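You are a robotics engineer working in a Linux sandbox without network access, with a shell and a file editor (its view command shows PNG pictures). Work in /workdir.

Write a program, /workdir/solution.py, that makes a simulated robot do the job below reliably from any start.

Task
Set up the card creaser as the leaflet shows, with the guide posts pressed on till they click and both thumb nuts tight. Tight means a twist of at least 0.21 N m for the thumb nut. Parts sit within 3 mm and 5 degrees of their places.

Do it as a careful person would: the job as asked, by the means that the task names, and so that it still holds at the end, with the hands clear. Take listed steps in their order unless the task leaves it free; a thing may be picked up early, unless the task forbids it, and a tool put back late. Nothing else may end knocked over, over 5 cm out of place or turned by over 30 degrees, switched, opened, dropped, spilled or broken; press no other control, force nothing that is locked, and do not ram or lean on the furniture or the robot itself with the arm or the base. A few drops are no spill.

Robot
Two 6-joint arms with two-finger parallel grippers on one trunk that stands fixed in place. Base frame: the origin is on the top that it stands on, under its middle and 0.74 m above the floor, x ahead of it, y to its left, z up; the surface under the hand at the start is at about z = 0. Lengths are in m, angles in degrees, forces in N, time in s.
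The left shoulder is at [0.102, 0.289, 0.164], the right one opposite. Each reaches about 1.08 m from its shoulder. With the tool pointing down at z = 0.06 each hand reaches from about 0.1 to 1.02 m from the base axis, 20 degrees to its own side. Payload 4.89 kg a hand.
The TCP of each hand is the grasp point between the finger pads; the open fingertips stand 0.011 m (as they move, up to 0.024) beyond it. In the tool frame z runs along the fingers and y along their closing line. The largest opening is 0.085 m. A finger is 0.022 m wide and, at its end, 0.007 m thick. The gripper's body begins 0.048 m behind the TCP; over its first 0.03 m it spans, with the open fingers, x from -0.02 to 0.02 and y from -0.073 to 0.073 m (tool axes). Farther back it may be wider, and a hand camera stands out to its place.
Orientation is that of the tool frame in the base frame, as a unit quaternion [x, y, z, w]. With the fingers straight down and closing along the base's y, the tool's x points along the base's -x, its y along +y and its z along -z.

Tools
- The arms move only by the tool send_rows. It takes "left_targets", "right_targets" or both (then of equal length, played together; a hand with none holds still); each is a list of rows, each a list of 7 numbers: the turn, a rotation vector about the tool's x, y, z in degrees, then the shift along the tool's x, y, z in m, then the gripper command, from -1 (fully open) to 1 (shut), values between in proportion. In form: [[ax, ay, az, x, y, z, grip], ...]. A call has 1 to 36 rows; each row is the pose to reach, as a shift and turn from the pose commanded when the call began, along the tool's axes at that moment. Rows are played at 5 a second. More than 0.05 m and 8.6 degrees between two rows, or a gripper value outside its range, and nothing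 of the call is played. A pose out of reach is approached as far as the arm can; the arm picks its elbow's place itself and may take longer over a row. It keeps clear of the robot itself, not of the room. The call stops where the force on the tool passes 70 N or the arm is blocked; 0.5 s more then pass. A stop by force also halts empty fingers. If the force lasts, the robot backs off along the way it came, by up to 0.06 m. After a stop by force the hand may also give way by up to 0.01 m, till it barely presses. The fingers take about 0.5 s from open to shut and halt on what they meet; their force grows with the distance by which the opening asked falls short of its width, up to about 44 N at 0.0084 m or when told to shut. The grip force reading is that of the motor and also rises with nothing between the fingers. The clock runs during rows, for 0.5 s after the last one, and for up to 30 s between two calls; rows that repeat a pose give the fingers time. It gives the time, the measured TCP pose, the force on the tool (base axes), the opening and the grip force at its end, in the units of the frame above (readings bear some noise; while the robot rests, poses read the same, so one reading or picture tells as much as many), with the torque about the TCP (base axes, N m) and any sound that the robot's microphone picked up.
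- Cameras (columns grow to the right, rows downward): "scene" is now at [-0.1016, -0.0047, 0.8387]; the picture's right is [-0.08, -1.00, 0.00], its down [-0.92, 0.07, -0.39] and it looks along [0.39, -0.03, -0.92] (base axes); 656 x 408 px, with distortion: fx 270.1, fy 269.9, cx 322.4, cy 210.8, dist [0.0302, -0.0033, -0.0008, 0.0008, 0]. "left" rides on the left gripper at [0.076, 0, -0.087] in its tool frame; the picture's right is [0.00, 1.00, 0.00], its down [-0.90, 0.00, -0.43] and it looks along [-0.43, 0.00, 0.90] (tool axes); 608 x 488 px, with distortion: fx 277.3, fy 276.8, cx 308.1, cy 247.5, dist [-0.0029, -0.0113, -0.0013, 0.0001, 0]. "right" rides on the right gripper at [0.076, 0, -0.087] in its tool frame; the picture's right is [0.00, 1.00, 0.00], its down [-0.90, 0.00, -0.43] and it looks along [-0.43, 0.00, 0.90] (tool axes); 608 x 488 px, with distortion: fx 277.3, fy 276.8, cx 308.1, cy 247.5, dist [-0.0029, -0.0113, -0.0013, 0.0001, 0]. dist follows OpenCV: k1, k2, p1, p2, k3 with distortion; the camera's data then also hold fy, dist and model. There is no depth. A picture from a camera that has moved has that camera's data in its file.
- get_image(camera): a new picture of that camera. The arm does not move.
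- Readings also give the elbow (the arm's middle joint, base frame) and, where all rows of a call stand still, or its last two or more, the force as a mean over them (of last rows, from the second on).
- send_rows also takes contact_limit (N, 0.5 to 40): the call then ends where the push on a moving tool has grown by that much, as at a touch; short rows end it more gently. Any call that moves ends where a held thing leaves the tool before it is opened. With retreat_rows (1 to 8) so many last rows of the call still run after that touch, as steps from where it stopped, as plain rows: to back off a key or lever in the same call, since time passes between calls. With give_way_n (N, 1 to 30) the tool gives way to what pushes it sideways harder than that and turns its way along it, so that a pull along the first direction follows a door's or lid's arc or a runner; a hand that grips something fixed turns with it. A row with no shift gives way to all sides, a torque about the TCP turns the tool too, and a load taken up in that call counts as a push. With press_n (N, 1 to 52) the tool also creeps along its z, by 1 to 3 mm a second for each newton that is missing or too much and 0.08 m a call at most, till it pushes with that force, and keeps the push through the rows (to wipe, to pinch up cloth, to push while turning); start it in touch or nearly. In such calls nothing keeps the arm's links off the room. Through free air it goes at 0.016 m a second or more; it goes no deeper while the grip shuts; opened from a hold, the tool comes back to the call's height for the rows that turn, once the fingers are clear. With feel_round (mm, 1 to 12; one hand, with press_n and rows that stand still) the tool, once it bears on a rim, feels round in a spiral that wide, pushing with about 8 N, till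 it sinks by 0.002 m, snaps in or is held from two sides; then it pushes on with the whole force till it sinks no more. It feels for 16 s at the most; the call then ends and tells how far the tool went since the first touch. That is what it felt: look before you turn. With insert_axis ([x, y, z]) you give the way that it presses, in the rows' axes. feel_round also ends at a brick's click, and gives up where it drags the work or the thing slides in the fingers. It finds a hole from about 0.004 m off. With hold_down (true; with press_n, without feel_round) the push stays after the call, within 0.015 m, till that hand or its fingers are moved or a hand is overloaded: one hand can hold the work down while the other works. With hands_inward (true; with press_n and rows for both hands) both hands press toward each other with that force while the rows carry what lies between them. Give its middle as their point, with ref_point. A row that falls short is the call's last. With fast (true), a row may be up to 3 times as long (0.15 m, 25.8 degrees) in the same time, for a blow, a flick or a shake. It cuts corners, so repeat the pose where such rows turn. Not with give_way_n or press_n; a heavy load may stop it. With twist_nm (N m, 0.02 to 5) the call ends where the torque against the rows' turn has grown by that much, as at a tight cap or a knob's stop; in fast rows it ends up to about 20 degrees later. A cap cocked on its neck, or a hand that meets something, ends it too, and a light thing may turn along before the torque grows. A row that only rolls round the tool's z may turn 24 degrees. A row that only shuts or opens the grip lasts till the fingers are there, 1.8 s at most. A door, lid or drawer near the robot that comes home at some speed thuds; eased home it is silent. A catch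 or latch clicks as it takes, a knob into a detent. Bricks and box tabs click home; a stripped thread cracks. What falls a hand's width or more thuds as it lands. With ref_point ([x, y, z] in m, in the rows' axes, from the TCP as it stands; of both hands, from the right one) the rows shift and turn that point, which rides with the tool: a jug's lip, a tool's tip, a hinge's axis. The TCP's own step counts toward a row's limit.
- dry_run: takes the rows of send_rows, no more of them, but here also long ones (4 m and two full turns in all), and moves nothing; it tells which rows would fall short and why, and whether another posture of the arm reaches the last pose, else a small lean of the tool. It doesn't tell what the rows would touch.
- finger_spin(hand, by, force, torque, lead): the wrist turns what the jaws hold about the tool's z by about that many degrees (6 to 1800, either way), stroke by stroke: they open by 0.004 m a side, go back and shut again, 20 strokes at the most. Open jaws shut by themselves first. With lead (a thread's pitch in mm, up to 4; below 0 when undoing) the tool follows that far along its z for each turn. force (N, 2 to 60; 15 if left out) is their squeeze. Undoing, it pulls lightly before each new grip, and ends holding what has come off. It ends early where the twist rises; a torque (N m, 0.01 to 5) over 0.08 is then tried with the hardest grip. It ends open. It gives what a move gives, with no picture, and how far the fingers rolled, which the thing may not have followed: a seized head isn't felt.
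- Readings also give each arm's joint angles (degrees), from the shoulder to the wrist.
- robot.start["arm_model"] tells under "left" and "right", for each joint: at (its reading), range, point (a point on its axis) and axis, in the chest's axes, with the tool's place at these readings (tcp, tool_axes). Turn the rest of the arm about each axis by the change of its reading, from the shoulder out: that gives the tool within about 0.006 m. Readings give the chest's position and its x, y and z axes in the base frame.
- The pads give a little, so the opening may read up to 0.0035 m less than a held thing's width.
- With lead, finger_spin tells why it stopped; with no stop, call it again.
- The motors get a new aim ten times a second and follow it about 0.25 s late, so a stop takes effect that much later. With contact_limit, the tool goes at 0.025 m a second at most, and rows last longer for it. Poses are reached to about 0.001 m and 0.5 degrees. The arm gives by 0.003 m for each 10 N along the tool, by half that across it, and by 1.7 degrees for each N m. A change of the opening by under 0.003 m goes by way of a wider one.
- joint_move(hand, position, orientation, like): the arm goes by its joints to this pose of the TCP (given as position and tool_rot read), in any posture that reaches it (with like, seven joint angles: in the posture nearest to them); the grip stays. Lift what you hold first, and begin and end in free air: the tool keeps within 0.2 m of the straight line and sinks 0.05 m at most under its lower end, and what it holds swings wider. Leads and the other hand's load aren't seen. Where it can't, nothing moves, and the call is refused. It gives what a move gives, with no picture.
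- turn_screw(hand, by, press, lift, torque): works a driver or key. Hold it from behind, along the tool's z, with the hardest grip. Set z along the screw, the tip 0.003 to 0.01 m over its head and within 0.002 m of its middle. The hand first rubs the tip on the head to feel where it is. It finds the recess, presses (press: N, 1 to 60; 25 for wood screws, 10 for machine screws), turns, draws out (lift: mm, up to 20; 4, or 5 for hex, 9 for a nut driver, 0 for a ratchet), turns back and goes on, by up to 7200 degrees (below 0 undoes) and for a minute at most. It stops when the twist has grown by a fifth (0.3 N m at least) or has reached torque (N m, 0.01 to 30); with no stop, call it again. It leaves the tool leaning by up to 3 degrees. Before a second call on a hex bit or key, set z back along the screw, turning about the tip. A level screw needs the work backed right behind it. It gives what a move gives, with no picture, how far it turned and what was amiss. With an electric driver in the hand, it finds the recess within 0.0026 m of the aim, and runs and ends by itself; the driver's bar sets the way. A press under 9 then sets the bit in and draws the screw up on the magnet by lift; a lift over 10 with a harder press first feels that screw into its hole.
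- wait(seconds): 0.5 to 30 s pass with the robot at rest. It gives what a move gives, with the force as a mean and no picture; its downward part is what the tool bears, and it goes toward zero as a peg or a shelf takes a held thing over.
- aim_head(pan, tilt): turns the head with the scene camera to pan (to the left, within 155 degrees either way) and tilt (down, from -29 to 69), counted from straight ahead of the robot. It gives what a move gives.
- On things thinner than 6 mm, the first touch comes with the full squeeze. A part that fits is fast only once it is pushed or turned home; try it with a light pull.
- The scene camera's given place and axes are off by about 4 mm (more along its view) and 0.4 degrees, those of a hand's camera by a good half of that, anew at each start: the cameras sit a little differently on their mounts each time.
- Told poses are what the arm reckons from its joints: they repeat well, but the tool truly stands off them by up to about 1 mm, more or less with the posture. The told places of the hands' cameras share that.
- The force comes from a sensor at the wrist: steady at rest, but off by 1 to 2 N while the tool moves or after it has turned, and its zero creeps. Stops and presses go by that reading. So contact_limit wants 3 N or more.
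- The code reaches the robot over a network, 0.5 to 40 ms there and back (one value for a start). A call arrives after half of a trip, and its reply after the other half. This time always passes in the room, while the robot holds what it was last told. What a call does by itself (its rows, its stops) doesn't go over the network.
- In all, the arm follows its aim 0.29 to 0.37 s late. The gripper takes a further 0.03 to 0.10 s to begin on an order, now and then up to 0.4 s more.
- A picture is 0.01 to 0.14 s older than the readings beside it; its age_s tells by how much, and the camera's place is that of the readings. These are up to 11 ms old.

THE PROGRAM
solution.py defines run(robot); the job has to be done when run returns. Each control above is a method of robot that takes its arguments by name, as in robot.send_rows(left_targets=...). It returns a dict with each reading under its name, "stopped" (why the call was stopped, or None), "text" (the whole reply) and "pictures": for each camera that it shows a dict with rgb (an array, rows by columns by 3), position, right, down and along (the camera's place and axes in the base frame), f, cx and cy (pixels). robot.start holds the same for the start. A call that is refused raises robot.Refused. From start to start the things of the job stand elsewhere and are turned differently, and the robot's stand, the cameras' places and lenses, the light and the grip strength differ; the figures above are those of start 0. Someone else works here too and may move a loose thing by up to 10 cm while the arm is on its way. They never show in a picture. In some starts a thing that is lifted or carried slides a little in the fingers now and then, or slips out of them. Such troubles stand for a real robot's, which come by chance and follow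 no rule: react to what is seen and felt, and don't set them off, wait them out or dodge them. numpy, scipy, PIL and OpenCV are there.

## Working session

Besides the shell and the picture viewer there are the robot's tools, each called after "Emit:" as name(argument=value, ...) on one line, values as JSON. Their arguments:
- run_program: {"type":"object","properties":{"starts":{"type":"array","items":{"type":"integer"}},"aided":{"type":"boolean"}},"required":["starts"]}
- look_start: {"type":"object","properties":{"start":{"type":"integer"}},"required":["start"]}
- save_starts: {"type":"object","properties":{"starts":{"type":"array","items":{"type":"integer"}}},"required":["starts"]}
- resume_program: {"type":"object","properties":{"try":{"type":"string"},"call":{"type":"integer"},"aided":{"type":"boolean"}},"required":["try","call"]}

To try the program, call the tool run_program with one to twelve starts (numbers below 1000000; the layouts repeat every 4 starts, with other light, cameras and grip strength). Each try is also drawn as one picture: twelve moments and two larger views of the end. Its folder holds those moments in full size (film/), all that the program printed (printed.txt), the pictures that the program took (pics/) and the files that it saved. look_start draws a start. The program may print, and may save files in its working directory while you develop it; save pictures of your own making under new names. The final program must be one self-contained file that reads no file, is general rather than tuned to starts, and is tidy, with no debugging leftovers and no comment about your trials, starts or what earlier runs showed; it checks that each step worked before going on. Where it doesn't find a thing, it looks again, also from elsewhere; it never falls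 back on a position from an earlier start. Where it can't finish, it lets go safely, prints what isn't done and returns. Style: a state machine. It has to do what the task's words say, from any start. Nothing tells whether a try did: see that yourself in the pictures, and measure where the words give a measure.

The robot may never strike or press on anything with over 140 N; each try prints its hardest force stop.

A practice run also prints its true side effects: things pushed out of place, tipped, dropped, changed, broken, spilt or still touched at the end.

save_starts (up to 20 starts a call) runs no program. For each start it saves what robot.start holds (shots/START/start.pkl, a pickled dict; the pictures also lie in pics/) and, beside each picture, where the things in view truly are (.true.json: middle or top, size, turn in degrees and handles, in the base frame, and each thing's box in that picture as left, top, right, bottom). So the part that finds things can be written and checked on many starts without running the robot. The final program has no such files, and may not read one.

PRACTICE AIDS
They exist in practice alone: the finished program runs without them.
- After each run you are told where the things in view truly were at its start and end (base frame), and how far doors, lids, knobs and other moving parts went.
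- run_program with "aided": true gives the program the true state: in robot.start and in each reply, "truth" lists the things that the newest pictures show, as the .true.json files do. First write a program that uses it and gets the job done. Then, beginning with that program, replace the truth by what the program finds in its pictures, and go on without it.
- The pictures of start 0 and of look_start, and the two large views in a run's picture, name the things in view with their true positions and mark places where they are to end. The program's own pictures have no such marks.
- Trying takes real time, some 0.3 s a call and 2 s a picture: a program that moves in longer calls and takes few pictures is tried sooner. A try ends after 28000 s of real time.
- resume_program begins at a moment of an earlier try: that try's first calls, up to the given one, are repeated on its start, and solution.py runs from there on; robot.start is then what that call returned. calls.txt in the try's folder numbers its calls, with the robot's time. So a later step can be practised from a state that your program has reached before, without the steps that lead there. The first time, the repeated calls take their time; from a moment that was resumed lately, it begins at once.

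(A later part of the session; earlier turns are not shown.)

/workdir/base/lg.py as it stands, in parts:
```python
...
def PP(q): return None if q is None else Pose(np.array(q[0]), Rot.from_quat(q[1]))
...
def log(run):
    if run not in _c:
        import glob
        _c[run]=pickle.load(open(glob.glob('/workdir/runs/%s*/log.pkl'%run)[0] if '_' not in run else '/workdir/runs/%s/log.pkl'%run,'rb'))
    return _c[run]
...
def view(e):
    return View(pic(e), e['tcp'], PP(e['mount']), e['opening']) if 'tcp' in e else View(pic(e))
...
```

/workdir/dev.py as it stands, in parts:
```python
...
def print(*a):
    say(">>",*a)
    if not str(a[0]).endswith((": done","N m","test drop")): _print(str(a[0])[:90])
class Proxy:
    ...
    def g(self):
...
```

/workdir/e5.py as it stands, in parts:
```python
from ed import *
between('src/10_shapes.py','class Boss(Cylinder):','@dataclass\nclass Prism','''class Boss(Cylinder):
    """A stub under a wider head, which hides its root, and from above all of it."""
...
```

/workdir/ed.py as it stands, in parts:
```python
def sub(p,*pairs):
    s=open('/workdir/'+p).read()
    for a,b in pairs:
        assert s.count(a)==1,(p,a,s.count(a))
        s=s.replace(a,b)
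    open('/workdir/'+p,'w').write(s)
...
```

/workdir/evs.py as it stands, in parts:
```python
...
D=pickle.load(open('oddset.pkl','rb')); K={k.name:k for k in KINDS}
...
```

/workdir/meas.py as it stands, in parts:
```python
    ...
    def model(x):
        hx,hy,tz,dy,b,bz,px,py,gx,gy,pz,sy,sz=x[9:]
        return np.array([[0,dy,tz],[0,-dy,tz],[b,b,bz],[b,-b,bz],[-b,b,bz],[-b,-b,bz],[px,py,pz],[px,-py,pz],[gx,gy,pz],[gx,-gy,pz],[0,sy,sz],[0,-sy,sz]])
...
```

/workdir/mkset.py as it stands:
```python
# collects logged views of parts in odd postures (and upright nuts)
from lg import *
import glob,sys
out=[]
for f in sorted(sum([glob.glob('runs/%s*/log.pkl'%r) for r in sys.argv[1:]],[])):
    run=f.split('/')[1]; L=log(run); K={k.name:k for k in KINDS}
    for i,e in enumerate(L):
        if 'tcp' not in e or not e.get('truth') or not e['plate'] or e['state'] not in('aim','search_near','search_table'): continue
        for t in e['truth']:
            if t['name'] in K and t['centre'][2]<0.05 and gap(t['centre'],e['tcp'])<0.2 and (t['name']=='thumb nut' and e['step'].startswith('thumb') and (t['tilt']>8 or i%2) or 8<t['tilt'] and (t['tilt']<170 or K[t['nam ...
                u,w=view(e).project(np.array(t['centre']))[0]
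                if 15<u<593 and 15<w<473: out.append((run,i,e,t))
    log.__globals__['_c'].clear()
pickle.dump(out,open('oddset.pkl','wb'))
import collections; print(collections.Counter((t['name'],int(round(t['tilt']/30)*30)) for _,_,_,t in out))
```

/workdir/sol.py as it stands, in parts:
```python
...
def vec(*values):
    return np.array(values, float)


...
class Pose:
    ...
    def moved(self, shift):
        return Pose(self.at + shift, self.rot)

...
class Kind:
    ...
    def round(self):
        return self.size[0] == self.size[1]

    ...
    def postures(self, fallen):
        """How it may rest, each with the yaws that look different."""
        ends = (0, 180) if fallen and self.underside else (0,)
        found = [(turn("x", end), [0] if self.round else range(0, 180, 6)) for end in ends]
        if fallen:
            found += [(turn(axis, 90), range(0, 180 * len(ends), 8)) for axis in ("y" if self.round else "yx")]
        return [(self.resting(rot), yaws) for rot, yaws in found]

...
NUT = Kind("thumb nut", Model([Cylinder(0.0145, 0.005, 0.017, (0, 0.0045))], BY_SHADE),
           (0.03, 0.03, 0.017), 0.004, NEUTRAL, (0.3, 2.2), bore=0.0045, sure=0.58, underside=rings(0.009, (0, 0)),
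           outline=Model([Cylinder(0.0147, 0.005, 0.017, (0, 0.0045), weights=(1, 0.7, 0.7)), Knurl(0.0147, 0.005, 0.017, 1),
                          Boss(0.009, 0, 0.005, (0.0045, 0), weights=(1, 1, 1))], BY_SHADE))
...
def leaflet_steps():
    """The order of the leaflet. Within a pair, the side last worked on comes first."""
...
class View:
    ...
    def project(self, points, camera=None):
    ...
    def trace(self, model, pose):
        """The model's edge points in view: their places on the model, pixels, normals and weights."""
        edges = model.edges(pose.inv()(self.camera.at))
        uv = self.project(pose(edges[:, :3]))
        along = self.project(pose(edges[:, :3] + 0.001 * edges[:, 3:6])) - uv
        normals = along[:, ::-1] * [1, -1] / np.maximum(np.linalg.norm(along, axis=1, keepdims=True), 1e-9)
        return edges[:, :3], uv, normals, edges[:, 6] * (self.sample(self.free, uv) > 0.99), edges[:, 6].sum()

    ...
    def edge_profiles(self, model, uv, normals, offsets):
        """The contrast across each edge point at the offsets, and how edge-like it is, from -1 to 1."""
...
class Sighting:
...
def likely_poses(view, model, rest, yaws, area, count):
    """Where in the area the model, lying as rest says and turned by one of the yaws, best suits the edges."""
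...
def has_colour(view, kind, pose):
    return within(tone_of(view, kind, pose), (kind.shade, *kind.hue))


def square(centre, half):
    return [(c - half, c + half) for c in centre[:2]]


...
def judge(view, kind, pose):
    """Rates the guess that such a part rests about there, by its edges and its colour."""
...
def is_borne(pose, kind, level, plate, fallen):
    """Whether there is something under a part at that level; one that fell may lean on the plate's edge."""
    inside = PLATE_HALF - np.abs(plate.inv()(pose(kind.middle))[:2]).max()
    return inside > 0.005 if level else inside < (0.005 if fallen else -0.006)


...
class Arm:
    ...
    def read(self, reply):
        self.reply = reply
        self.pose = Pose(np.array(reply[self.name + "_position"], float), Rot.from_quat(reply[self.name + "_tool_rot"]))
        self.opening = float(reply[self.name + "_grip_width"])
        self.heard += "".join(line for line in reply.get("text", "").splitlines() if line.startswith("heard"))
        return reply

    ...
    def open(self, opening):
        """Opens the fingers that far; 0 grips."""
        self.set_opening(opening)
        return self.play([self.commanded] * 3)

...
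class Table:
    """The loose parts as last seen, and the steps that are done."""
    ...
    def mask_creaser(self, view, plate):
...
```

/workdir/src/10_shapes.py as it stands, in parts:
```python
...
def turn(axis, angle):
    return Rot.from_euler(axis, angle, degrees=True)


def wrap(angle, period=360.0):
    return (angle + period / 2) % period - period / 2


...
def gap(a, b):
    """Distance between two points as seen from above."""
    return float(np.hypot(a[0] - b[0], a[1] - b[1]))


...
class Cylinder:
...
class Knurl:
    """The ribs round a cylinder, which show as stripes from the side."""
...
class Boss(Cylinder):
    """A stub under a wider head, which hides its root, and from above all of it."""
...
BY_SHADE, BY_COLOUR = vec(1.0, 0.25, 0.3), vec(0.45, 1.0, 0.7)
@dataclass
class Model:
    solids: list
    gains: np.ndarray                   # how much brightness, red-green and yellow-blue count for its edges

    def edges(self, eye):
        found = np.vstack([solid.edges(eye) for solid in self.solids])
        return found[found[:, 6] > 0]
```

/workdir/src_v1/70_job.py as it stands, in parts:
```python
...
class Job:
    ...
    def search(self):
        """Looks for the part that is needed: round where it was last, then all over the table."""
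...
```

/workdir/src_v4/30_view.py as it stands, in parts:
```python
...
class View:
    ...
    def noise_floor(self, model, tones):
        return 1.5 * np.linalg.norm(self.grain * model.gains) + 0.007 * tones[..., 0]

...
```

Emit:
run_program(starts=[0,2,5,6], aided=true)

```text
start 0: the program ran to its end; ended at 197 s after 122 calls; force stops 0; side effects: none; picture: runs/023_start0/film.png
truly, at the start (base frame, m): red spacer middle [0.313, 0.21, 0.019], turned -97.0 degrees; ridged wheel middle [0.114, 0.239, 0.007], turned -68.0 degrees; blue spacer middle [0.338, 0.328, 0.034], turned -90.0 degrees; ridged wheel middle [0.276, 0.272, 0.007], turned -84.0 degrees; yellow spacer middle [0.361, 0.061, 0.009], turned -104.0 degrees; red spacer middle [0.084, -0.046, 0.019], turned -122.0 degrees; grooved wheel middle [0.068, -0.119, 0.007], turned -103.0 degrees; blue spacer middle [0.301, -0.308, 0.034], turned -114.0 degrees; grooved wheel middle [0.216, -0.203, 0.007], turned -121.0 degrees; yellow spacer middle [0.295, -0.111, 0.009], turned -122.0 degrees; card guide middle [0.44, 0.124, 0.023], turned -105.0 degrees; bridge bar middle [0.424, -0.14, 0.006], turned -115.0 degrees; guide post middle [0.199, 0.246, 0.024], turned -89.0 degrees; guide post middle [0.343, -0.232, 0.024], turned -93.0 degrees; thumb nut middle [0.12, -0.213, 0.009], turned -70.0 degrees; leaflet middle [0.646, -0.035, 0.133], turned -93.0 degrees
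truly, at the end (base frame, m): red spacer middle [0.313, 0.21, 0.019], turned -97.0 degrees; ridged wheel middle [0.114, 0.239, 0.007], turned -68.0 degrees; blue spacer middle [0.338, 0.328, 0.034], turned -90.0 degrees; ridged wheel middle [0.276, 0.272, 0.007], turned -84.0 degrees; yellow spacer middle [0.361, 0.061, 0.009], turned -104.0 degrees; red spacer middle [0.084, -0.046, 0.019], turned -122.0 degrees; grooved wheel middle [0.068, -0.119, 0.007], turned -103.0 degrees; blue spacer middle [0.301, -0.308, 0.034], turned -114.0 degrees; grooved wheel middle [0.216, -0.203, 0.007], turned -121.0 degrees; yellow spacer middle [0.295, -0.111, 0.009], turned -122.0 degrees; card guide middle [0.44, 0.124, 0.023], turned -105.0 degrees; bridge bar middle [0.424, -0.14, 0.006], turned -115.0 degrees; guide post middle [0.199, 0.246, 0.024], turned -89.0 degrees; thumb nut middle [0.19, 0.333, 0.009], turned -66.0 degrees; guide post middle [0.343, -0.232, 0.024], turned -93.0 degrees; thumb nut middle [0.432, -0.387, 0.015], turned 149.0 degrees

start 2: the program ran to its end; ended at 200 s after 121 calls; force stops 0; side effects: none; picture: runs/023_start2/film.png
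truly, at the start (base frame, m): red spacer middle [0.085, 0.085, 0.019], turned -66.0 degrees; ridged wheel middle [0.176, 0.276, 0.007], turned -90.0 degrees; blue spacer middle [0.37, 0.298, 0.034], turned -90.0 degrees; ridged wheel middle [0.264, 0.291, 0.007], turned -92.0 degrees; yellow spacer middle [0.324, 0.198, 0.009], turned -91.0 degrees; red spacer middle [0.065, -0.058, 0.019], turned -115.0 degrees; grooved wheel middle [0.099, -0.135, 0.007], turned -116.0 degrees; blue spacer middle [0.362, -0.195, 0.034], turned -70.0 degrees; grooved wheel middle [0.32, -0.12, 0.007], turned -102.0 degrees; yellow spacer middle [0.239, -0.096, 0.009], turned -88.0 degrees; card guide middle [0.405, 0.119, 0.023], turned -71.0 degrees; bridge bar middle [0.403, -0.04, 0.006], turned -121.0 degrees; guide post middle [0.201, 0.224, 0.024], turned -78.0 degrees; guide post middle [0.294, -0.236, 0.024], turned -67.0 degrees; thumb nut middle [0.2, -0.24, 0.009], turned -95.0 degrees; leaflet middle [0.636, 0.163, 0.133], turned -93.0 degrees
truly, at the end (base frame, m): red spacer middle [0.085, 0.085, 0.019], turned -66.0 degrees; ridged wheel middle [0.176, 0.276, 0.007], turned -90.0 degrees; blue spacer middle [0.37, 0.298, 0.034], turned -90.0 degrees; ridged wheel middle [0.264, 0.291, 0.007], turned -92.0 degrees; yellow spacer middle [0.324, 0.198, 0.009], turned -91.0 degrees; red spacer middle [0.065, -0.058, 0.019], turned -115.0 degrees; grooved wheel middle [0.099, -0.135, 0.007], turned -116.0 degrees; blue spacer middle [0.362, -0.195, 0.034], turned -70.0 degrees; grooved wheel middle [0.32, -0.12, 0.007], turned -102.0 degrees; yellow spacer middle [0.239, -0.096, 0.009], turned -88.0 degrees; card guide middle [0.405, 0.119, 0.023], turned -71.0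 degrees; bridge bar middle [0.403, -0.04, 0.006], turned -121.0 degrees; guide post middle [0.201, 0.224, 0.024], turned -78.0 degrees; thumb nut middle [0.103, 0.274, 0.009], turned -59.0 degrees; guide post middle [0.294, -0.236, 0.024], turned -67.0 degrees; thumb nut middle [0.416, -0.383, 0.015], turned 30.0 degrees

start 5: the program ran to its end; ended at 86 s after 44 calls; force stops 0; side effects: none; picture: runs/023_start5/film.png
truly, at the start (base frame, m): red spacer middle [0.068, 0.1, 0.019], turned -100.0 degrees; ridged wheel middle [0.104, 0.166, 0.007], turned -80.0 degrees; blue spacer middle [0.381, 0.35, 0.034], turned -64.0 degrees; ridged wheel middle [0.27, 0.277, 0.007], turned -93.0 degrees; yellow spacer middle [0.184, 0.181, 0.009], turned -125.0 degrees; red spacer middle [0.089, -0.028, 0.019], turned -100.0 degrees; grooved wheel middle [0.084, -0.103, 0.007], turned -63.0 degrees; blue spacer middle [0.258, -0.3, 0.034], turned -89.0 degrees; grooved wheel middle [0.352, -0.162, 0.007], turned -90.0 degrees; yellow spacer middle [0.214, -0.148, 0.009], turned -117.0 degrees; card guide middle [0.416, 0.189, 0.023], turned -69.0 degrees; bridge bar middle [0.363, -0.021, 0.006], turned -114.0 degrees; guide post middle [0.321, 0.373, 0.024], turned -60.0 degrees; guide post middle [0.265, -0.199, 0.024], turned -129.0 degrees; thumb nut middle [0.17, -0.295, 0.009], turned -69.0 degrees; leaflet middle [0.599, 0.123, 0.133], turned -77.0 degrees
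truly, at the end (base frame, m): red spacer middle [0.068, 0.1, 0.019], turned -100.0 degrees; ridged wheel middle [0.104, 0.166, 0.007], turned -80.0 degrees; blue spacer middle [0.381, 0.35, 0.034], turned -64.0 degrees; ridged wheel middle [0.27, 0.277, 0.007], turned -93.0 degrees; yellow spacer middle [0.184, 0.181, 0.009], turned -125.0 degrees; red spacer middle [0.089, -0.028, 0.019], turned -100.0 degrees; grooved wheel middle [0.084, -0.103, 0.007], turned -63.0 degrees; blue spacer middle [0.258, -0.3, 0.034], turned -89.0 degrees; grooved wheel middle [0.352, -0.162, 0.007], turned -90.0 degrees; yellow spacer middle [0.214, -0.148, 0.009], turned -117.0 degrees; card guide middle [0.416, 0.189, 0.023], turned -69.0 degrees; bridge bar middle [0.363, -0.021, 0.006], turned -114.0 degrees; guide post middle [0.321, 0.373, 0.024], turned -60.0 degrees; thumb nut middle [0.133, 0.293, 0.009], turned -106.0 degrees; guide post middle [0.265, -0.199, 0.024], turned -129.0 degrees; thumb nut middle [0.17, -0.295, 0.009], turned -69.0 degrees
                      ^^^
UnboundLocalError: cannot access local variable 'way' where it is not associated with a value

start 6: the program ran to its end; ended at 203 s after 121 calls; force stops 0; side effects: none; picture: runs/023_start6/film.png
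truly, at the start (base frame, m): red spacer middle [0.085, 0.085, 0.019], turned -66.0 degrees; ridged wheel middle [0.176, 0.276, 0.007], turned -90.0 degrees; blue spacer middle [0.37, 0.298, 0.034], turned -90.0 degrees; ridged wheel middle [0.264, 0.291, 0.007], turned -92.0 degrees; yellow spacer middle [0.324, 0.198, 0.009], turned -91.0 degrees; red spacer middle [0.065, -0.058, 0.019], turned -115.0 degrees; grooved wheel middle [0.099, -0.135, 0.007], turned -116.0 degrees; blue spacer middle [0.361, -0.195, 0.034], turned -70.0 degrees; grooved wheel middle [0.32, -0.12, 0.007], turned -102.0 degrees; yellow spacer middle [0.239, -0.096, 0.009], turned -88.0 degrees; card guide middle [0.405, 0.119, 0.023], turned -71.0 degrees; bridge bar middle [0.403, -0.04, 0.006], turned -121.0 degrees; guide post middle [0.201, 0.224, 0.024], turned -78.0 degrees; guide post middle [0.294, -0.236, 0.024], turned -67.0 degrees; thumb nut middle [0.2, -0.24, 0.009], turned -95.0 degrees; leaflet middle [0.636, 0.163, 0.133], turned -93.0 degrees
truly, at the end (base frame, m): red spacer middle [0.085, 0.085, 0.019], turned -66.0 degrees; ridged wheel middle [0.176, 0.276, 0.007], turned -90.0 degrees; blue spacer middle [0.37, 0.298, 0.034], turned -90.0 degrees; ridged wheel middle [0.264, 0.291, 0.007], turned -92.0 degrees; yellow spacer middle [0.324, 0.198, 0.009], turned -91.0 degrees; red spacer middle [0.065, -0.058, 0.019], turned -115.0 degrees; grooved wheel middle [0.099, -0.135, 0.007], turned -116.0 degrees; blue spacer middle [0.361, -0.195, 0.034], turned -70.0 degrees; grooved wheel middle [0.32, -0.12, 0.007], turned -102.0 degrees; yellow spacer middle [0.239, -0.096, 0.009], turned -88.0 degrees; card guide middle [0.405, 0.119, 0.023], turned -71.0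 degrees; bridge bar middle [0.403, -0.04, 0.006], turned -121.0 degrees; guide post middle [0.201, 0.224, 0.024], turned -78.0 degrees; thumb nut middle [0.103, 0.274, 0.009], turned -59.0 degrees; guide post middle [0.294, -0.236, 0.024], turned -67.0 degrees; thumb nut middle [0.419, -0.384, 0.015], turned 60.0 degrees
```

```bash
cd /workdir; grep -h LAID runs/023_*/log.txt; python3 mkset.py 017 018 019 021 023 >/dev/null; sed -i 's/^class Model:/class Model:/' src/10_shapes.py; cat > e6.py <<'E'
from ed import *
sub('src/10_shapes.py',('''count for its edges

''','''count for its edges
    faintest: float = 0.007             # the slope, over the brightness, under which an edge fades out

'''))
sub('src/30_view.py',('+ 0.007 * tones[..., 0]','+ model.faintest * tones[..., 0]'))
E
python3 e6.py; ./build.sh; cat > tune.py <<'E'
from evs import *
import re,itertools
F={}
for r in ('023_start0','023_start2','023_start6'): F[r]=float(re.search(r'LAID.*\] (\S+)',open('runs/%s/log.txt'%r).read())[1])
V=[]
for run,i,e,t in D:
    if t['name']=='thumb nut' and abs(t['tilt']-90)<3 and t['centre'][2]<0.02 and (run in F or run=='021_start3' and 88<=i<122):
        v=view(e)
        if v.tool.tilt>170:
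            T=Table(); T.done=leaflet_steps()[:e['ndone']]; T.mask_creaser(v,PP(e['plate']))
            V.append((run,i,v,t,F.get(run,48 if i<104 else 0),PP(e['plate']),e['truth']))
del D[:]
def trial(model,verbose=False,wide=False):
    NUT.outline=model; rest,yaws=NUT.postures(True)[2]; R=[]; ph=[]
    for run,i,v,t,f,P,tr in V:
        area=square(v.tool.at,0.22) if wide else square(t['centre'],0.025)
        ps=[p for p in likely_poses(v,model,rest,yaws,area,40) if is_borne(p,NUT,0,P,True) and has_colour(v,NUT,p)]
        S=sorted([judge(v,NUT,p) for p in ps[:10]],key=lambda s:-s.score)
        near=[s for s in S if gap(s.centre,t['centre'])<0.02]; far=[s for s in S if all(gap(s.centre,x['centre'])>0.04 for x in tr if x['name'] in K)]
        if far: ph.append(far[0].score)
        if near:
            s=near[0]; d=turn('z',-f).apply(s.centre-t['centre'])*1000; R.append((s.score,abs(d[0]),abs(d[1]),abs(wrap(s.facing-f,180)),abs(wrap(s.facing-f))<90,v.tool.at[2]<0.2))
        else: R.append((0,99,99,99,0,v.tool.at[2]<0.2))
        if verbose: print(run,i,np.round(R[-1],2),'%.2f'%gap(v.camera.at,t['centre']))
    R=np.array(R,float); good=(R[:,1]<7)&(R[:,2]<7)&(R[:,3]<15); out=''
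    for c in (0,1):
        m=R[:,5]==c; g=m&good
        out+=' %s good %d/%d end %d score %.2f/%.2f lat %.1f |'%(('far','near')[c],g.sum(),m.sum(),R[g,4].sum(),*np.percentile(R[g,0] if g.any() else [0],[20,50]),np.median(R[g,2]))
    return out+' bad %s phantom %s'%(np.round(np.sort(R[~good,0])[-3:],2),np.round(np.sort(ph)[-3:],2))
def mk(faint,knurl,flank,boss,rim=0.7): return Model([Cylinder(0.0147,0.005,0.017,(0,0.0045),weights=(1,flank,rim)),Knurl(0.0147,0.005,0.017,knurl),Boss(0.009,0,0.005,(0.0045,0),weights=(1,boss,boss))],BY_SHADE,faint)
if __name__=='__main__':
    for p in [(0.007,1,.7,1),(0.015,1,.7,1),(0.03,1,.7,1),(0.015,.5,.7,1),(0.015,.5,1.5,1.5),(0.03,.5,1.5,1.5),(0.03,.3,1,1),(0.015,0,1,1)]: print(p,trial(mk(*p)),flush=True)
E
time python3 tune.py
```

```text
LAID [ 0.42  -0.38   0.015] 59.956212887604146
LAID [ 0.42  -0.38   0.015] -59.986012634076275
LAID [ 0.42  -0.38   0.015] -29.943618955365558
(0.007, 1, 0.7, 1)  far good 35/45 end 11 score 0.42/0.46 lat 3.3 | near good 20/26 end 6 score 0.38/0.53 lat 2.8 | bad [0.47 0.5  0.56] phantom []
(0.015, 1, 0.7, 1)  far good 36/45 end 11 score 0.38/0.43 lat 3.4 | near good 20/26 end 6 score 0.34/0.49 lat 2.3 | bad [0.44 0.48 0.53] phantom []
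(0.03, 1, 0.7, 1)  far good 37/45 end 12 score 0.32/0.37 lat 3.4 | near good 21/26 end 6 score 0.33/0.42 lat 2.7 | bad [0.36 0.41 0.43] phantom []
(0.015, 0.5, 0.7, 1)  far good 42/45 end 10 score 0.42/0.47 lat 2.5 | near good 24/26 end 7 score 0.35/0.49 lat 3.2 | bad [0.25 0.25 0.3 ] phantom []
(0.015, 0.5, 1.5, 1.5)  far good 40/45 end 9 score 0.43/0.50 lat 2.6 | near good 23/26 end 5 score 0.32/0.53 lat 3.9 | bad [0.27 0.39 0.48] phantom []
(0.03, 0.5, 1.5, 1.5)  far good 42/45 end 10 score 0.36/0.42 lat 2.6 | near good 23/26 end 4 score 0.26/0.45 lat 3.9 | bad [0.19 0.2  0.41] phantom []
(0.03, 0.3, 1, 1)  far good 41/45 end 11 score 0.35/0.43 lat 2.6 | near good 24/26 end 4 score 0.24/0.43 lat 3.6 | bad [0.19 0.28 0.4 ] phantom []
(0.015, 0, 1, 1)  far good 38/45 end 6 score 0.44/0.51 lat 2.9 | near good 20/26 end 3 score 0.34/0.54 lat 3.2 | bad [0.37 0.38 0.48] phantom []
real	0m47.239s
user	0m46.008s
sys	0m1.292s
```

```bash
cd /workdir; cat > tune2.py <<'E'
from tune import *
def local(v,model,pose,half=4,step=0.0015):
    best=(-1,None); c=pose(NUT.middle)
    for flip,dy in itertools.product((0,180),(-8,0,8)):
        p0=Pose(c,turn('z',flip+dy))*Pose(-c)*pose
        _,uv,n,w,_=v.trace(model,p0); sh=np.array([(a*step,b*step,0) for a in range(-half,half+1) for b in range(-half,half+1)])
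        duv=v.project(c+sh)-v.project(c)
        U=(uv[None]+duv[:,None]).reshape(-1,2); N=np.tile(n,(len(sh),1))
        L=v.edge_profiles(model,U,N,vec(-0.7,0,0.7))[1].max(1).reshape(len(sh),-1)@w/max(w.sum(),1e-6)
        k=L.argmax()
        if L[k]>best[0]: best=(L[k],p0.moved(sh[k]))
    return best
def trial2(model,verbose=False):
    NUT.outline=model; rest,yaws=NUT.postures(True)[2]; R=[]
    for run,i,v,t,f,P,tr in V:
        ps=likely_poses(v,model,rest,yaws,square(t['centre'],0.02),40)[:2]
        if not ps: R.append((0,99,99,99,0,v.tool.at[2]<0.2)); continue
        sc,p=max((local(v,model,p) for p in ps),key=lambda o:o[0]); s=Sighting(NUT,p,sc)
        d=turn('z',-f).apply(s.centre-t['centre'])*1000; R.append((s.score,abs(d[0]),abs(d[1]),abs(wrap(s.facing-f,180)),abs(wrap(s.facing-f))<90,v.tool.at[2]<0.2))
        if verbose: print(run,i,np.round(R[-1],2),'%.2f'%gap(v.camera.at,t['centre']))
    R=np.array(R,float); good=(R[:,1]<7)&(R[:,2]<7)&(R[:,3]<15); out=''
    for c in (0,1):
        m=R[:,5]==c; g=m&good
        out+=' %s good %d/%d end %d score %.2f/%.2f lat %.1f |'%(('far','near')[c],g.sum(),m.sum(),R[g,4].sum(),*np.percentile(R[g,0] if g.any() else [0],[20,50]),np.median(R[g,2]))
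    return out+' bad %s'%(np.round(np.sort(R[~good,0])[-3:],2))
if __name__=='__main__':
    for p in [(0.007,.5,1,1),(0.015,.5,.7,1),(0.03,.5,.7,1),(0.015,.5,1.5,1.5),(0.015,.3,2,2),(0.03,.3,2,2),(0.05,.3,2,2)]: print(p,trial2(mk(*p)),flush=True)
E
time python3 tune2.py
```

```text
(0.007, 0.5, 1, 1)  far good 43/45 end 11 score 0.52/0.56 lat 2.0 | near good 24/26 end 10 score 0.58/0.63 lat 0.7 | bad [0.3  0.33 0.38]
(0.015, 0.5, 0.7, 1)  far good 43/45 end 15 score 0.48/0.54 lat 2.0 | near good 25/26 end 13 score 0.53/0.59 lat 1.0 | bad [0.15 0.28 0.34]
(0.03, 0.5, 0.7, 1)  far good 44/45 end 18 score 0.41/0.44 lat 2.0 | near good 25/26 end 18 score 0.47/0.53 lat 0.7 | bad [0.2  0.29]
(0.015, 0.5, 1.5, 1.5)  far good 43/45 end 15 score 0.50/0.53 lat 2.0 | near good 25/26 end 15 score 0.54/0.61 lat 1.0 | bad [0.26 0.34 0.36]
(0.015, 0.3, 2, 2)  far good 42/45 end 14 score 0.51/0.55 lat 2.0 | near good 24/26 end 14 score 0.53/0.58 lat 1.1 | bad [0.4  0.53 0.55]
(0.03, 0.3, 2, 2)  far good 42/45 end 17 score 0.44/0.47 lat 1.8 | near good 24/26 end 19 score 0.47/0.51 lat 0.8 | bad [0.31 0.31 0.37]
(0.05, 0.3, 2, 2)  far good 43/45 end 25 score 0.35/0.39 lat 1.7 | near good 24/26 end 20 score 0.38/0.44 lat 0.7 | bad [0.18 0.24 0.29]
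real	0m47.343s
user	0m46.231s
sys	0m1.175s
```

```bash
cd /workdir && ls && wc -l src/*.py && cat src/50_arm.py
```

```text
after.sh
am.py
base
bore.py
build.sh
cal.pkl
chk1.py
cr.py
d1.txt
d2.txt
data.py
det.pkl
det1.py
det2.py
det3.py
det_018.txt
det_base.txt
det_new.txt
dev.py
dims.py
dims2.py
dims3.py
drops.py
e1.py
e2.py
e3.py
e4.py
e5.py
e6.py
ed.py
elb.py
ev.sh
evn.py
evs.py
ex40.py
ex40b.py
ex46.py
exp_lie.py
exp_tuck.py
fake.py
fake2.py
fake3.py
fal.py
final_a.py
fp.py
held.pkl
held1.py
held2.py
held3.py
held4.py
held5.py
hook_drop.py
lg.py
lib0.py
lib1.py
meas.py
mkset.py
moved.py
oddset.pkl
ov.py
ov2.py
p1.py
pics
post1.py
posts.pkl
runs
shots
show.sh
sol.py
solution.py
src
src_v1
src_v2
src_v3
src_v4
start0
t1.py
t2.py
t3.py
t4.py
tones.py
top.py
tune.py
tune2.py
v
x.npy
  198 src/10_shapes.py
  195 src/20_things.py
  127 src/30_view.py
  238 src/40_find.py
  229 src/50_arm.py
   98 src/60_table.py
   62 src/65_grasp.py
  576 src/70_job.py
 1723 total


# ---------------------------------------------------------------- the arms

OVER_ALL = 0.215                        # what is carried passes at this height, over the finished creaser
OVER_LOOSE = 0.085                      # and at this height over the loose parts
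ROW_SHIFT, ROW_TURN = 0.045, 8.0
LADEN_SHIFT = 0.025                     # a gentle pace, which doesn't fling a part that slips


class Trouble(Exception):
    """Something didn't go as planned."""


def raised(pose, height):
    return Pose(vec(*pose.at[:2], max(pose.at[2], height)), pose.rot)


class Arm:
    OFFSET = 0.134                      # of the arm's plane from its base axis, toward the other arm
    WRIST = 0.242                       # from the TCP back to the wrist
    NEAREST = 0.265                     # the wrist comes no nearer to the base axis
    LONGEST = 0.815                     # from the shoulder to the forearm's end

    def __init__(self, robot, name):
        self.robot, self.name = robot, name
        self.side = 1 if name == "left" else -1
        self.base = vec(0.06, 0.42 * self.side, 0.164)
        self.mount, self.plate = CAMERA_MOUNT, None
        self.grip, self.station, self.heard = -1.0, None, ""
        self.read(robot.start)
        self.commanded = self.pose

    def read(self, reply):
        self.reply = reply
        self.pose = Pose(np.array(reply[self.name + "_position"], float), Rot.from_quat(reply[self.name + "_tool_rot"]))
        self.opening = float(reply[self.name + "_grip_width"])
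        self.heard += "".join(line for line in reply.get("text", "").splitlines() if line.startswith("heard"))
        return reply

    def facing(self, pose):
        """The heading of the arm's plane."""
        out = pose(-self.WRIST * UP) - self.base
        return heading(out) + self.side * np.degrees(np.arcsin(min(1, self.OFFSET / np.hypot(*out[:2]))))

    def wrist(self, pose):
        """The wrist's three joints, from the hand's to the forearm's."""
        across = turn("z", self.facing(pose)).apply([0, 1, 0])
        last, back = pose(-self.WRIST * UP), np.cross(across, pose.rot.apply(UP))
        middle = last + 0.1 * back / np.linalg.norm(back)
        return last, middle, middle + self.side * self.OFFSET * across

    def roll(self, pose):
        """The last joint's angle from the middle of its range, and the tool's yaw counted to match."""
        facing = self.facing(pose)
        roll = wrap(heading(pose.rot.apply([0, 1, 0])) - 90 - facing)
        return roll, facing + roll

    @property
    def yaw(self):
        return self.roll(self.pose)[1]

    def may_reach(self, pose):
        last, _, first = self.wrist(pose)
        return (gap(last, self.base) > self.NEAREST and np.linalg.norm(first - self.base) < self.LONGEST
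                and abs(self.roll(pose)[0]) < 166)

    def keeps_off(self, pose, columns):
        """Whether the wrist's links, which come low as the hand leans, stay clear of the columns."""
        last, middle, first = self.wrist(pose)
        links = np.vstack([np.linspace(last, middle, 5), np.linspace(middle, first + 0.3 * (first - middle), 8)])
        return clearance(links, columns) > 0.06

    def path(self, goals, shift=ROW_SHIFT, angle=ROW_TURN):
        """Poses in even steps through the goals; the hand turns the way round that its last joint allows."""
        poses = []
        for a, b in zip([self.commanded] + goals, goals):
            yaw_a, yaw_b = self.roll(a)[1], self.roll(b)[1]
            if abs(self.roll(a)[0]) > 166 and abs(wrap(yaw_b - yaw_a)) < 45:
                yaw_a = yaw_b - wrap(yaw_b - yaw_a)
            lean_a, lean_b = turn("z", -yaw_a) * a.rot, turn("z", -yaw_b) * b.rot
            tip = (lean_a.inv() * lean_b).as_rotvec()
            sweep = abs(yaw_b - yaw_a) + np.degrees(np.linalg.norm(tip))
            count = int(max(np.linalg.norm(b.at - a.at) / shift, sweep / angle) + 0.999)
            poses += [Pose(a.at + t * (b.at - a.at), turn("z", yaw_a + t * (yaw_b - yaw_a)) * lean_a * Rot.from_rotvec(t * tip))
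                      for t in np.arange(1, count + 1) / max(count, 1)]
        return poses or goals[-1:]

    def rows(self, poses):
        """The poses as rows; their rotation vectors run on past a half turn without a jump."""
        rows, last = [], np.zeros(3)
        for step in (self.commanded.inv() * pose for pose in poses):
            spin = np.degrees(step.rot.as_rotvec())
            last = min(spin, spin * (1 - 360 / max(np.linalg.norm(spin), 1e-9)),
                       key=lambda option: np.linalg.norm(option - last) + 1e3 * (np.linalg.norm(option) > 355))
            rows.append([*last.tolist(), *step.at.tolist(), self.grip])
        return {self.name + "_targets": rows}

    def track(self, goal):
        """Keeps up with the commanded pose, which rows count from; small misses are the joints' play."""
        miss = np.r_[self.pose.at - goal.at, (self.pose.rot * goal.rot.inv()).as_rotvec()]
        self.commanded = goal.nudged(miss * np.where(np.abs(miss) > np.repeat([0.001, 0.012], 3), 1.0, 0.25))

    def play(self, poses, **options):
        for first in range(0, len(poses), 36):
            chunk = poses[first:first + 36]
            self.read(self.robot.send_rows(**self.rows(chunk), **options))
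            self.track(chunk[-1])
            if self.reply["stopped"]:
                break
        return self.reply

    def off(self, goal):
        return np.linalg.norm(goal.at - self.pose.at), np.degrees((goal.rot * self.pose.rot.inv()).magnitude())

    def move(self, *goals):
        """Moves through free air."""
        stopped = self.play(self.path(list(goals), LADEN_SHIFT if self.grip == 1 else ROW_SHIFT))["stopped"]
        if not stopped and not within(self.off(goals[-1]), ((0, 0.003), (0, 2))):
            self.wait()
            self.track(goals[-1])
            stopped = self.play(self.path([goals[-1]]))["stopped"]
        if stopped or not within(self.off(goals[-1]), ((0, 0.006), (0, 3))):
            raise Trouble(f"the {self.name} hand didn't get where it was sent: {stopped or 'it fell short'}")

    def lower(self, goal, shift=0.005, limit=5):
        """Goes toward the goal till something is touched; tells whether it got there."""
        for _ in range(2):
            start = self.pose
            stopped = self.play(self.path([goal], shift), contact_limit=limit)["stopped"] or ""
            if "force" not in stopped or self.off(goal)[0] < 0.001 or self.off(start)[0] < 0.001:
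                break
        return self.pose.at[2] < goal.at[2] + 0.0015

    def pull(self, height):
        """Goes up with a light pull; tells whether it got there."""
        self.play(self.path([raised(self.commanded, height)], 0.002), contact_limit=12)
        return self.pose.at[2] > height - 0.002

    def press(self, force, rows=5, **options):
        down = self.pose.rot.inv().apply(-UP).tolist()
        return self.play([self.commanded] * rows, press_n=force, insert_axis=down, **options)

    def spin(self, by, pitch_mm, **options):
        """Turns what is between the fingers, stroke by stroke, along its thread; tells why that stopped early."""
        reply = self.read(self.robot.finger_spin(hand=self.name, by=by, lead=float(np.sign(by)) * pitch_mm, **options))
        self.commanded = self.pose
        self.set_opening(self.opening)
        return reply["stopped"] or ""

    def stands_twist(self, width, torque):
        """Grips a thing of that width and turns it slowly clockwise; tells whether it held against the torque."""
        unloaded = self.wait()[self.name + "_ft_torque"][2]
        taken_up = self.open(0)[self.name + "_ft_torque"][2] - unloaded
        if abs(self.opening - width) > 0.003:
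            return False
        turned = Pose(self.commanded.at, turn("z", -20) * self.commanded.rot)
        stopped = self.play(self.path([turned], angle=1), twist_nm=max(torque - taken_up, 0.03))["stopped"]
        return "torque grew" in (stopped or "")

    def set_opening(self, opening):
        self.grip = float(np.clip(1 - 2 * opening / FULL_OPENING, -1, 1))

    def open(self, opening):
        """Opens the fingers that far; 0 grips."""
        self.set_opening(opening)
        return self.play([self.commanded] * 3)

    def wait(self):
        return self.read(self.robot.wait(seconds=0.5))

    def look(self):
        self.wait()
        picture = self.robot.get_image(camera=self.name)["pictures"][self.name]
        return View(picture, self.pose.at, self.mount, self.opening)

    def rise(self, height):
        """Goes straight up, as near to that height as the arm can."""
        if self.commanded.at[2] < height - 0.005:
            stopped = self.play(self.path([raised(self.commanded, height)]))["stopped"]
            if stopped and "force" in stopped:
                raise Trouble(f"the {self.name} hand is caught")

    def route(self, goals, hang=0.03, low_ways=()):
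        """A way to the goals that the arm can follow: one of the low ways, else one over everything, else None."""
        height = OVER_ALL + hang
        start, end = raised(self.commanded, height), raised(goals[0], height)
        middle = self.plate.at if self.plate else vec(0.3, 0, 0)
        ways = [[start, end], [start, Pose(vec(middle[0] + 0.06, middle[1], height), end.rot), end]]
        if gap(start.at, middle) > 0.17:
            nearer = middle + (start.at - middle) * 0.14 / gap(start.at, middle)
            ways.append([raised(self.commanded, OVER_LOOSE + hang), Pose(vec(*nearer[:2], height), start.rot), end])
        if gap(self.pose.at, goals[0].at) < 0.01 and self.off(goals[0])[1] < 3:
            low_ways, ways = (), [[]]
        for way in chain(islice(low_ways, 6), ways):
            if all(map(self.may_reach, way[1:] + goals)) and self.can_follow(way + goals):
                return way + goals
        return None

    def can_follow(self, goals):
        poses = self.path(goals, 0.12, 30)
        try:
            return "every row is in reach" in self.robot.dry_run(**self.rows(poses))["text"]
        except self.robot.Refused:
            return False

    def travel(self, goal, hang=0.03):
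        way = self.route([goal], hang)
        if way is None:
            raise Trouble(f"the {self.name} arm finds no way to where it is needed")
        self.move(*way)

    def outpost(self, outward, reach, height):
        """A pose of the empty hand by the arm's own heading (outward is away from the other arm)."""
        facing = turn("z", self.side * outward)
        at = self.base + facing.apply([reach, -self.side * self.OFFSET, 0])
        return Pose(vec(*at[:2], height), tool_turn(self.side * outward))

    def stand_by(self, station):
        """Gets out of the way: "parked" at its own side, or "tucked" high up to free the table near its base."""
        parked = self.outpost(20, 0.34, 0.38)
        tuck = [self.outpost(20, 0.3, 0.68)] + [self.outpost(outward, 0.24, 0.7) for outward in (0, -20, -45)]
        if self.station == "tucked" and station != "tucked":
            self.move(*tuck[::-1], parked)
        elif self.station is None:
            self.move(*(self.route([parked]) or [raised(self.commanded, parked.at[2]), parked]))
        if station == "tucked" and self.station != "tucked":
            self.move(*tuck)
        self.station = station
```

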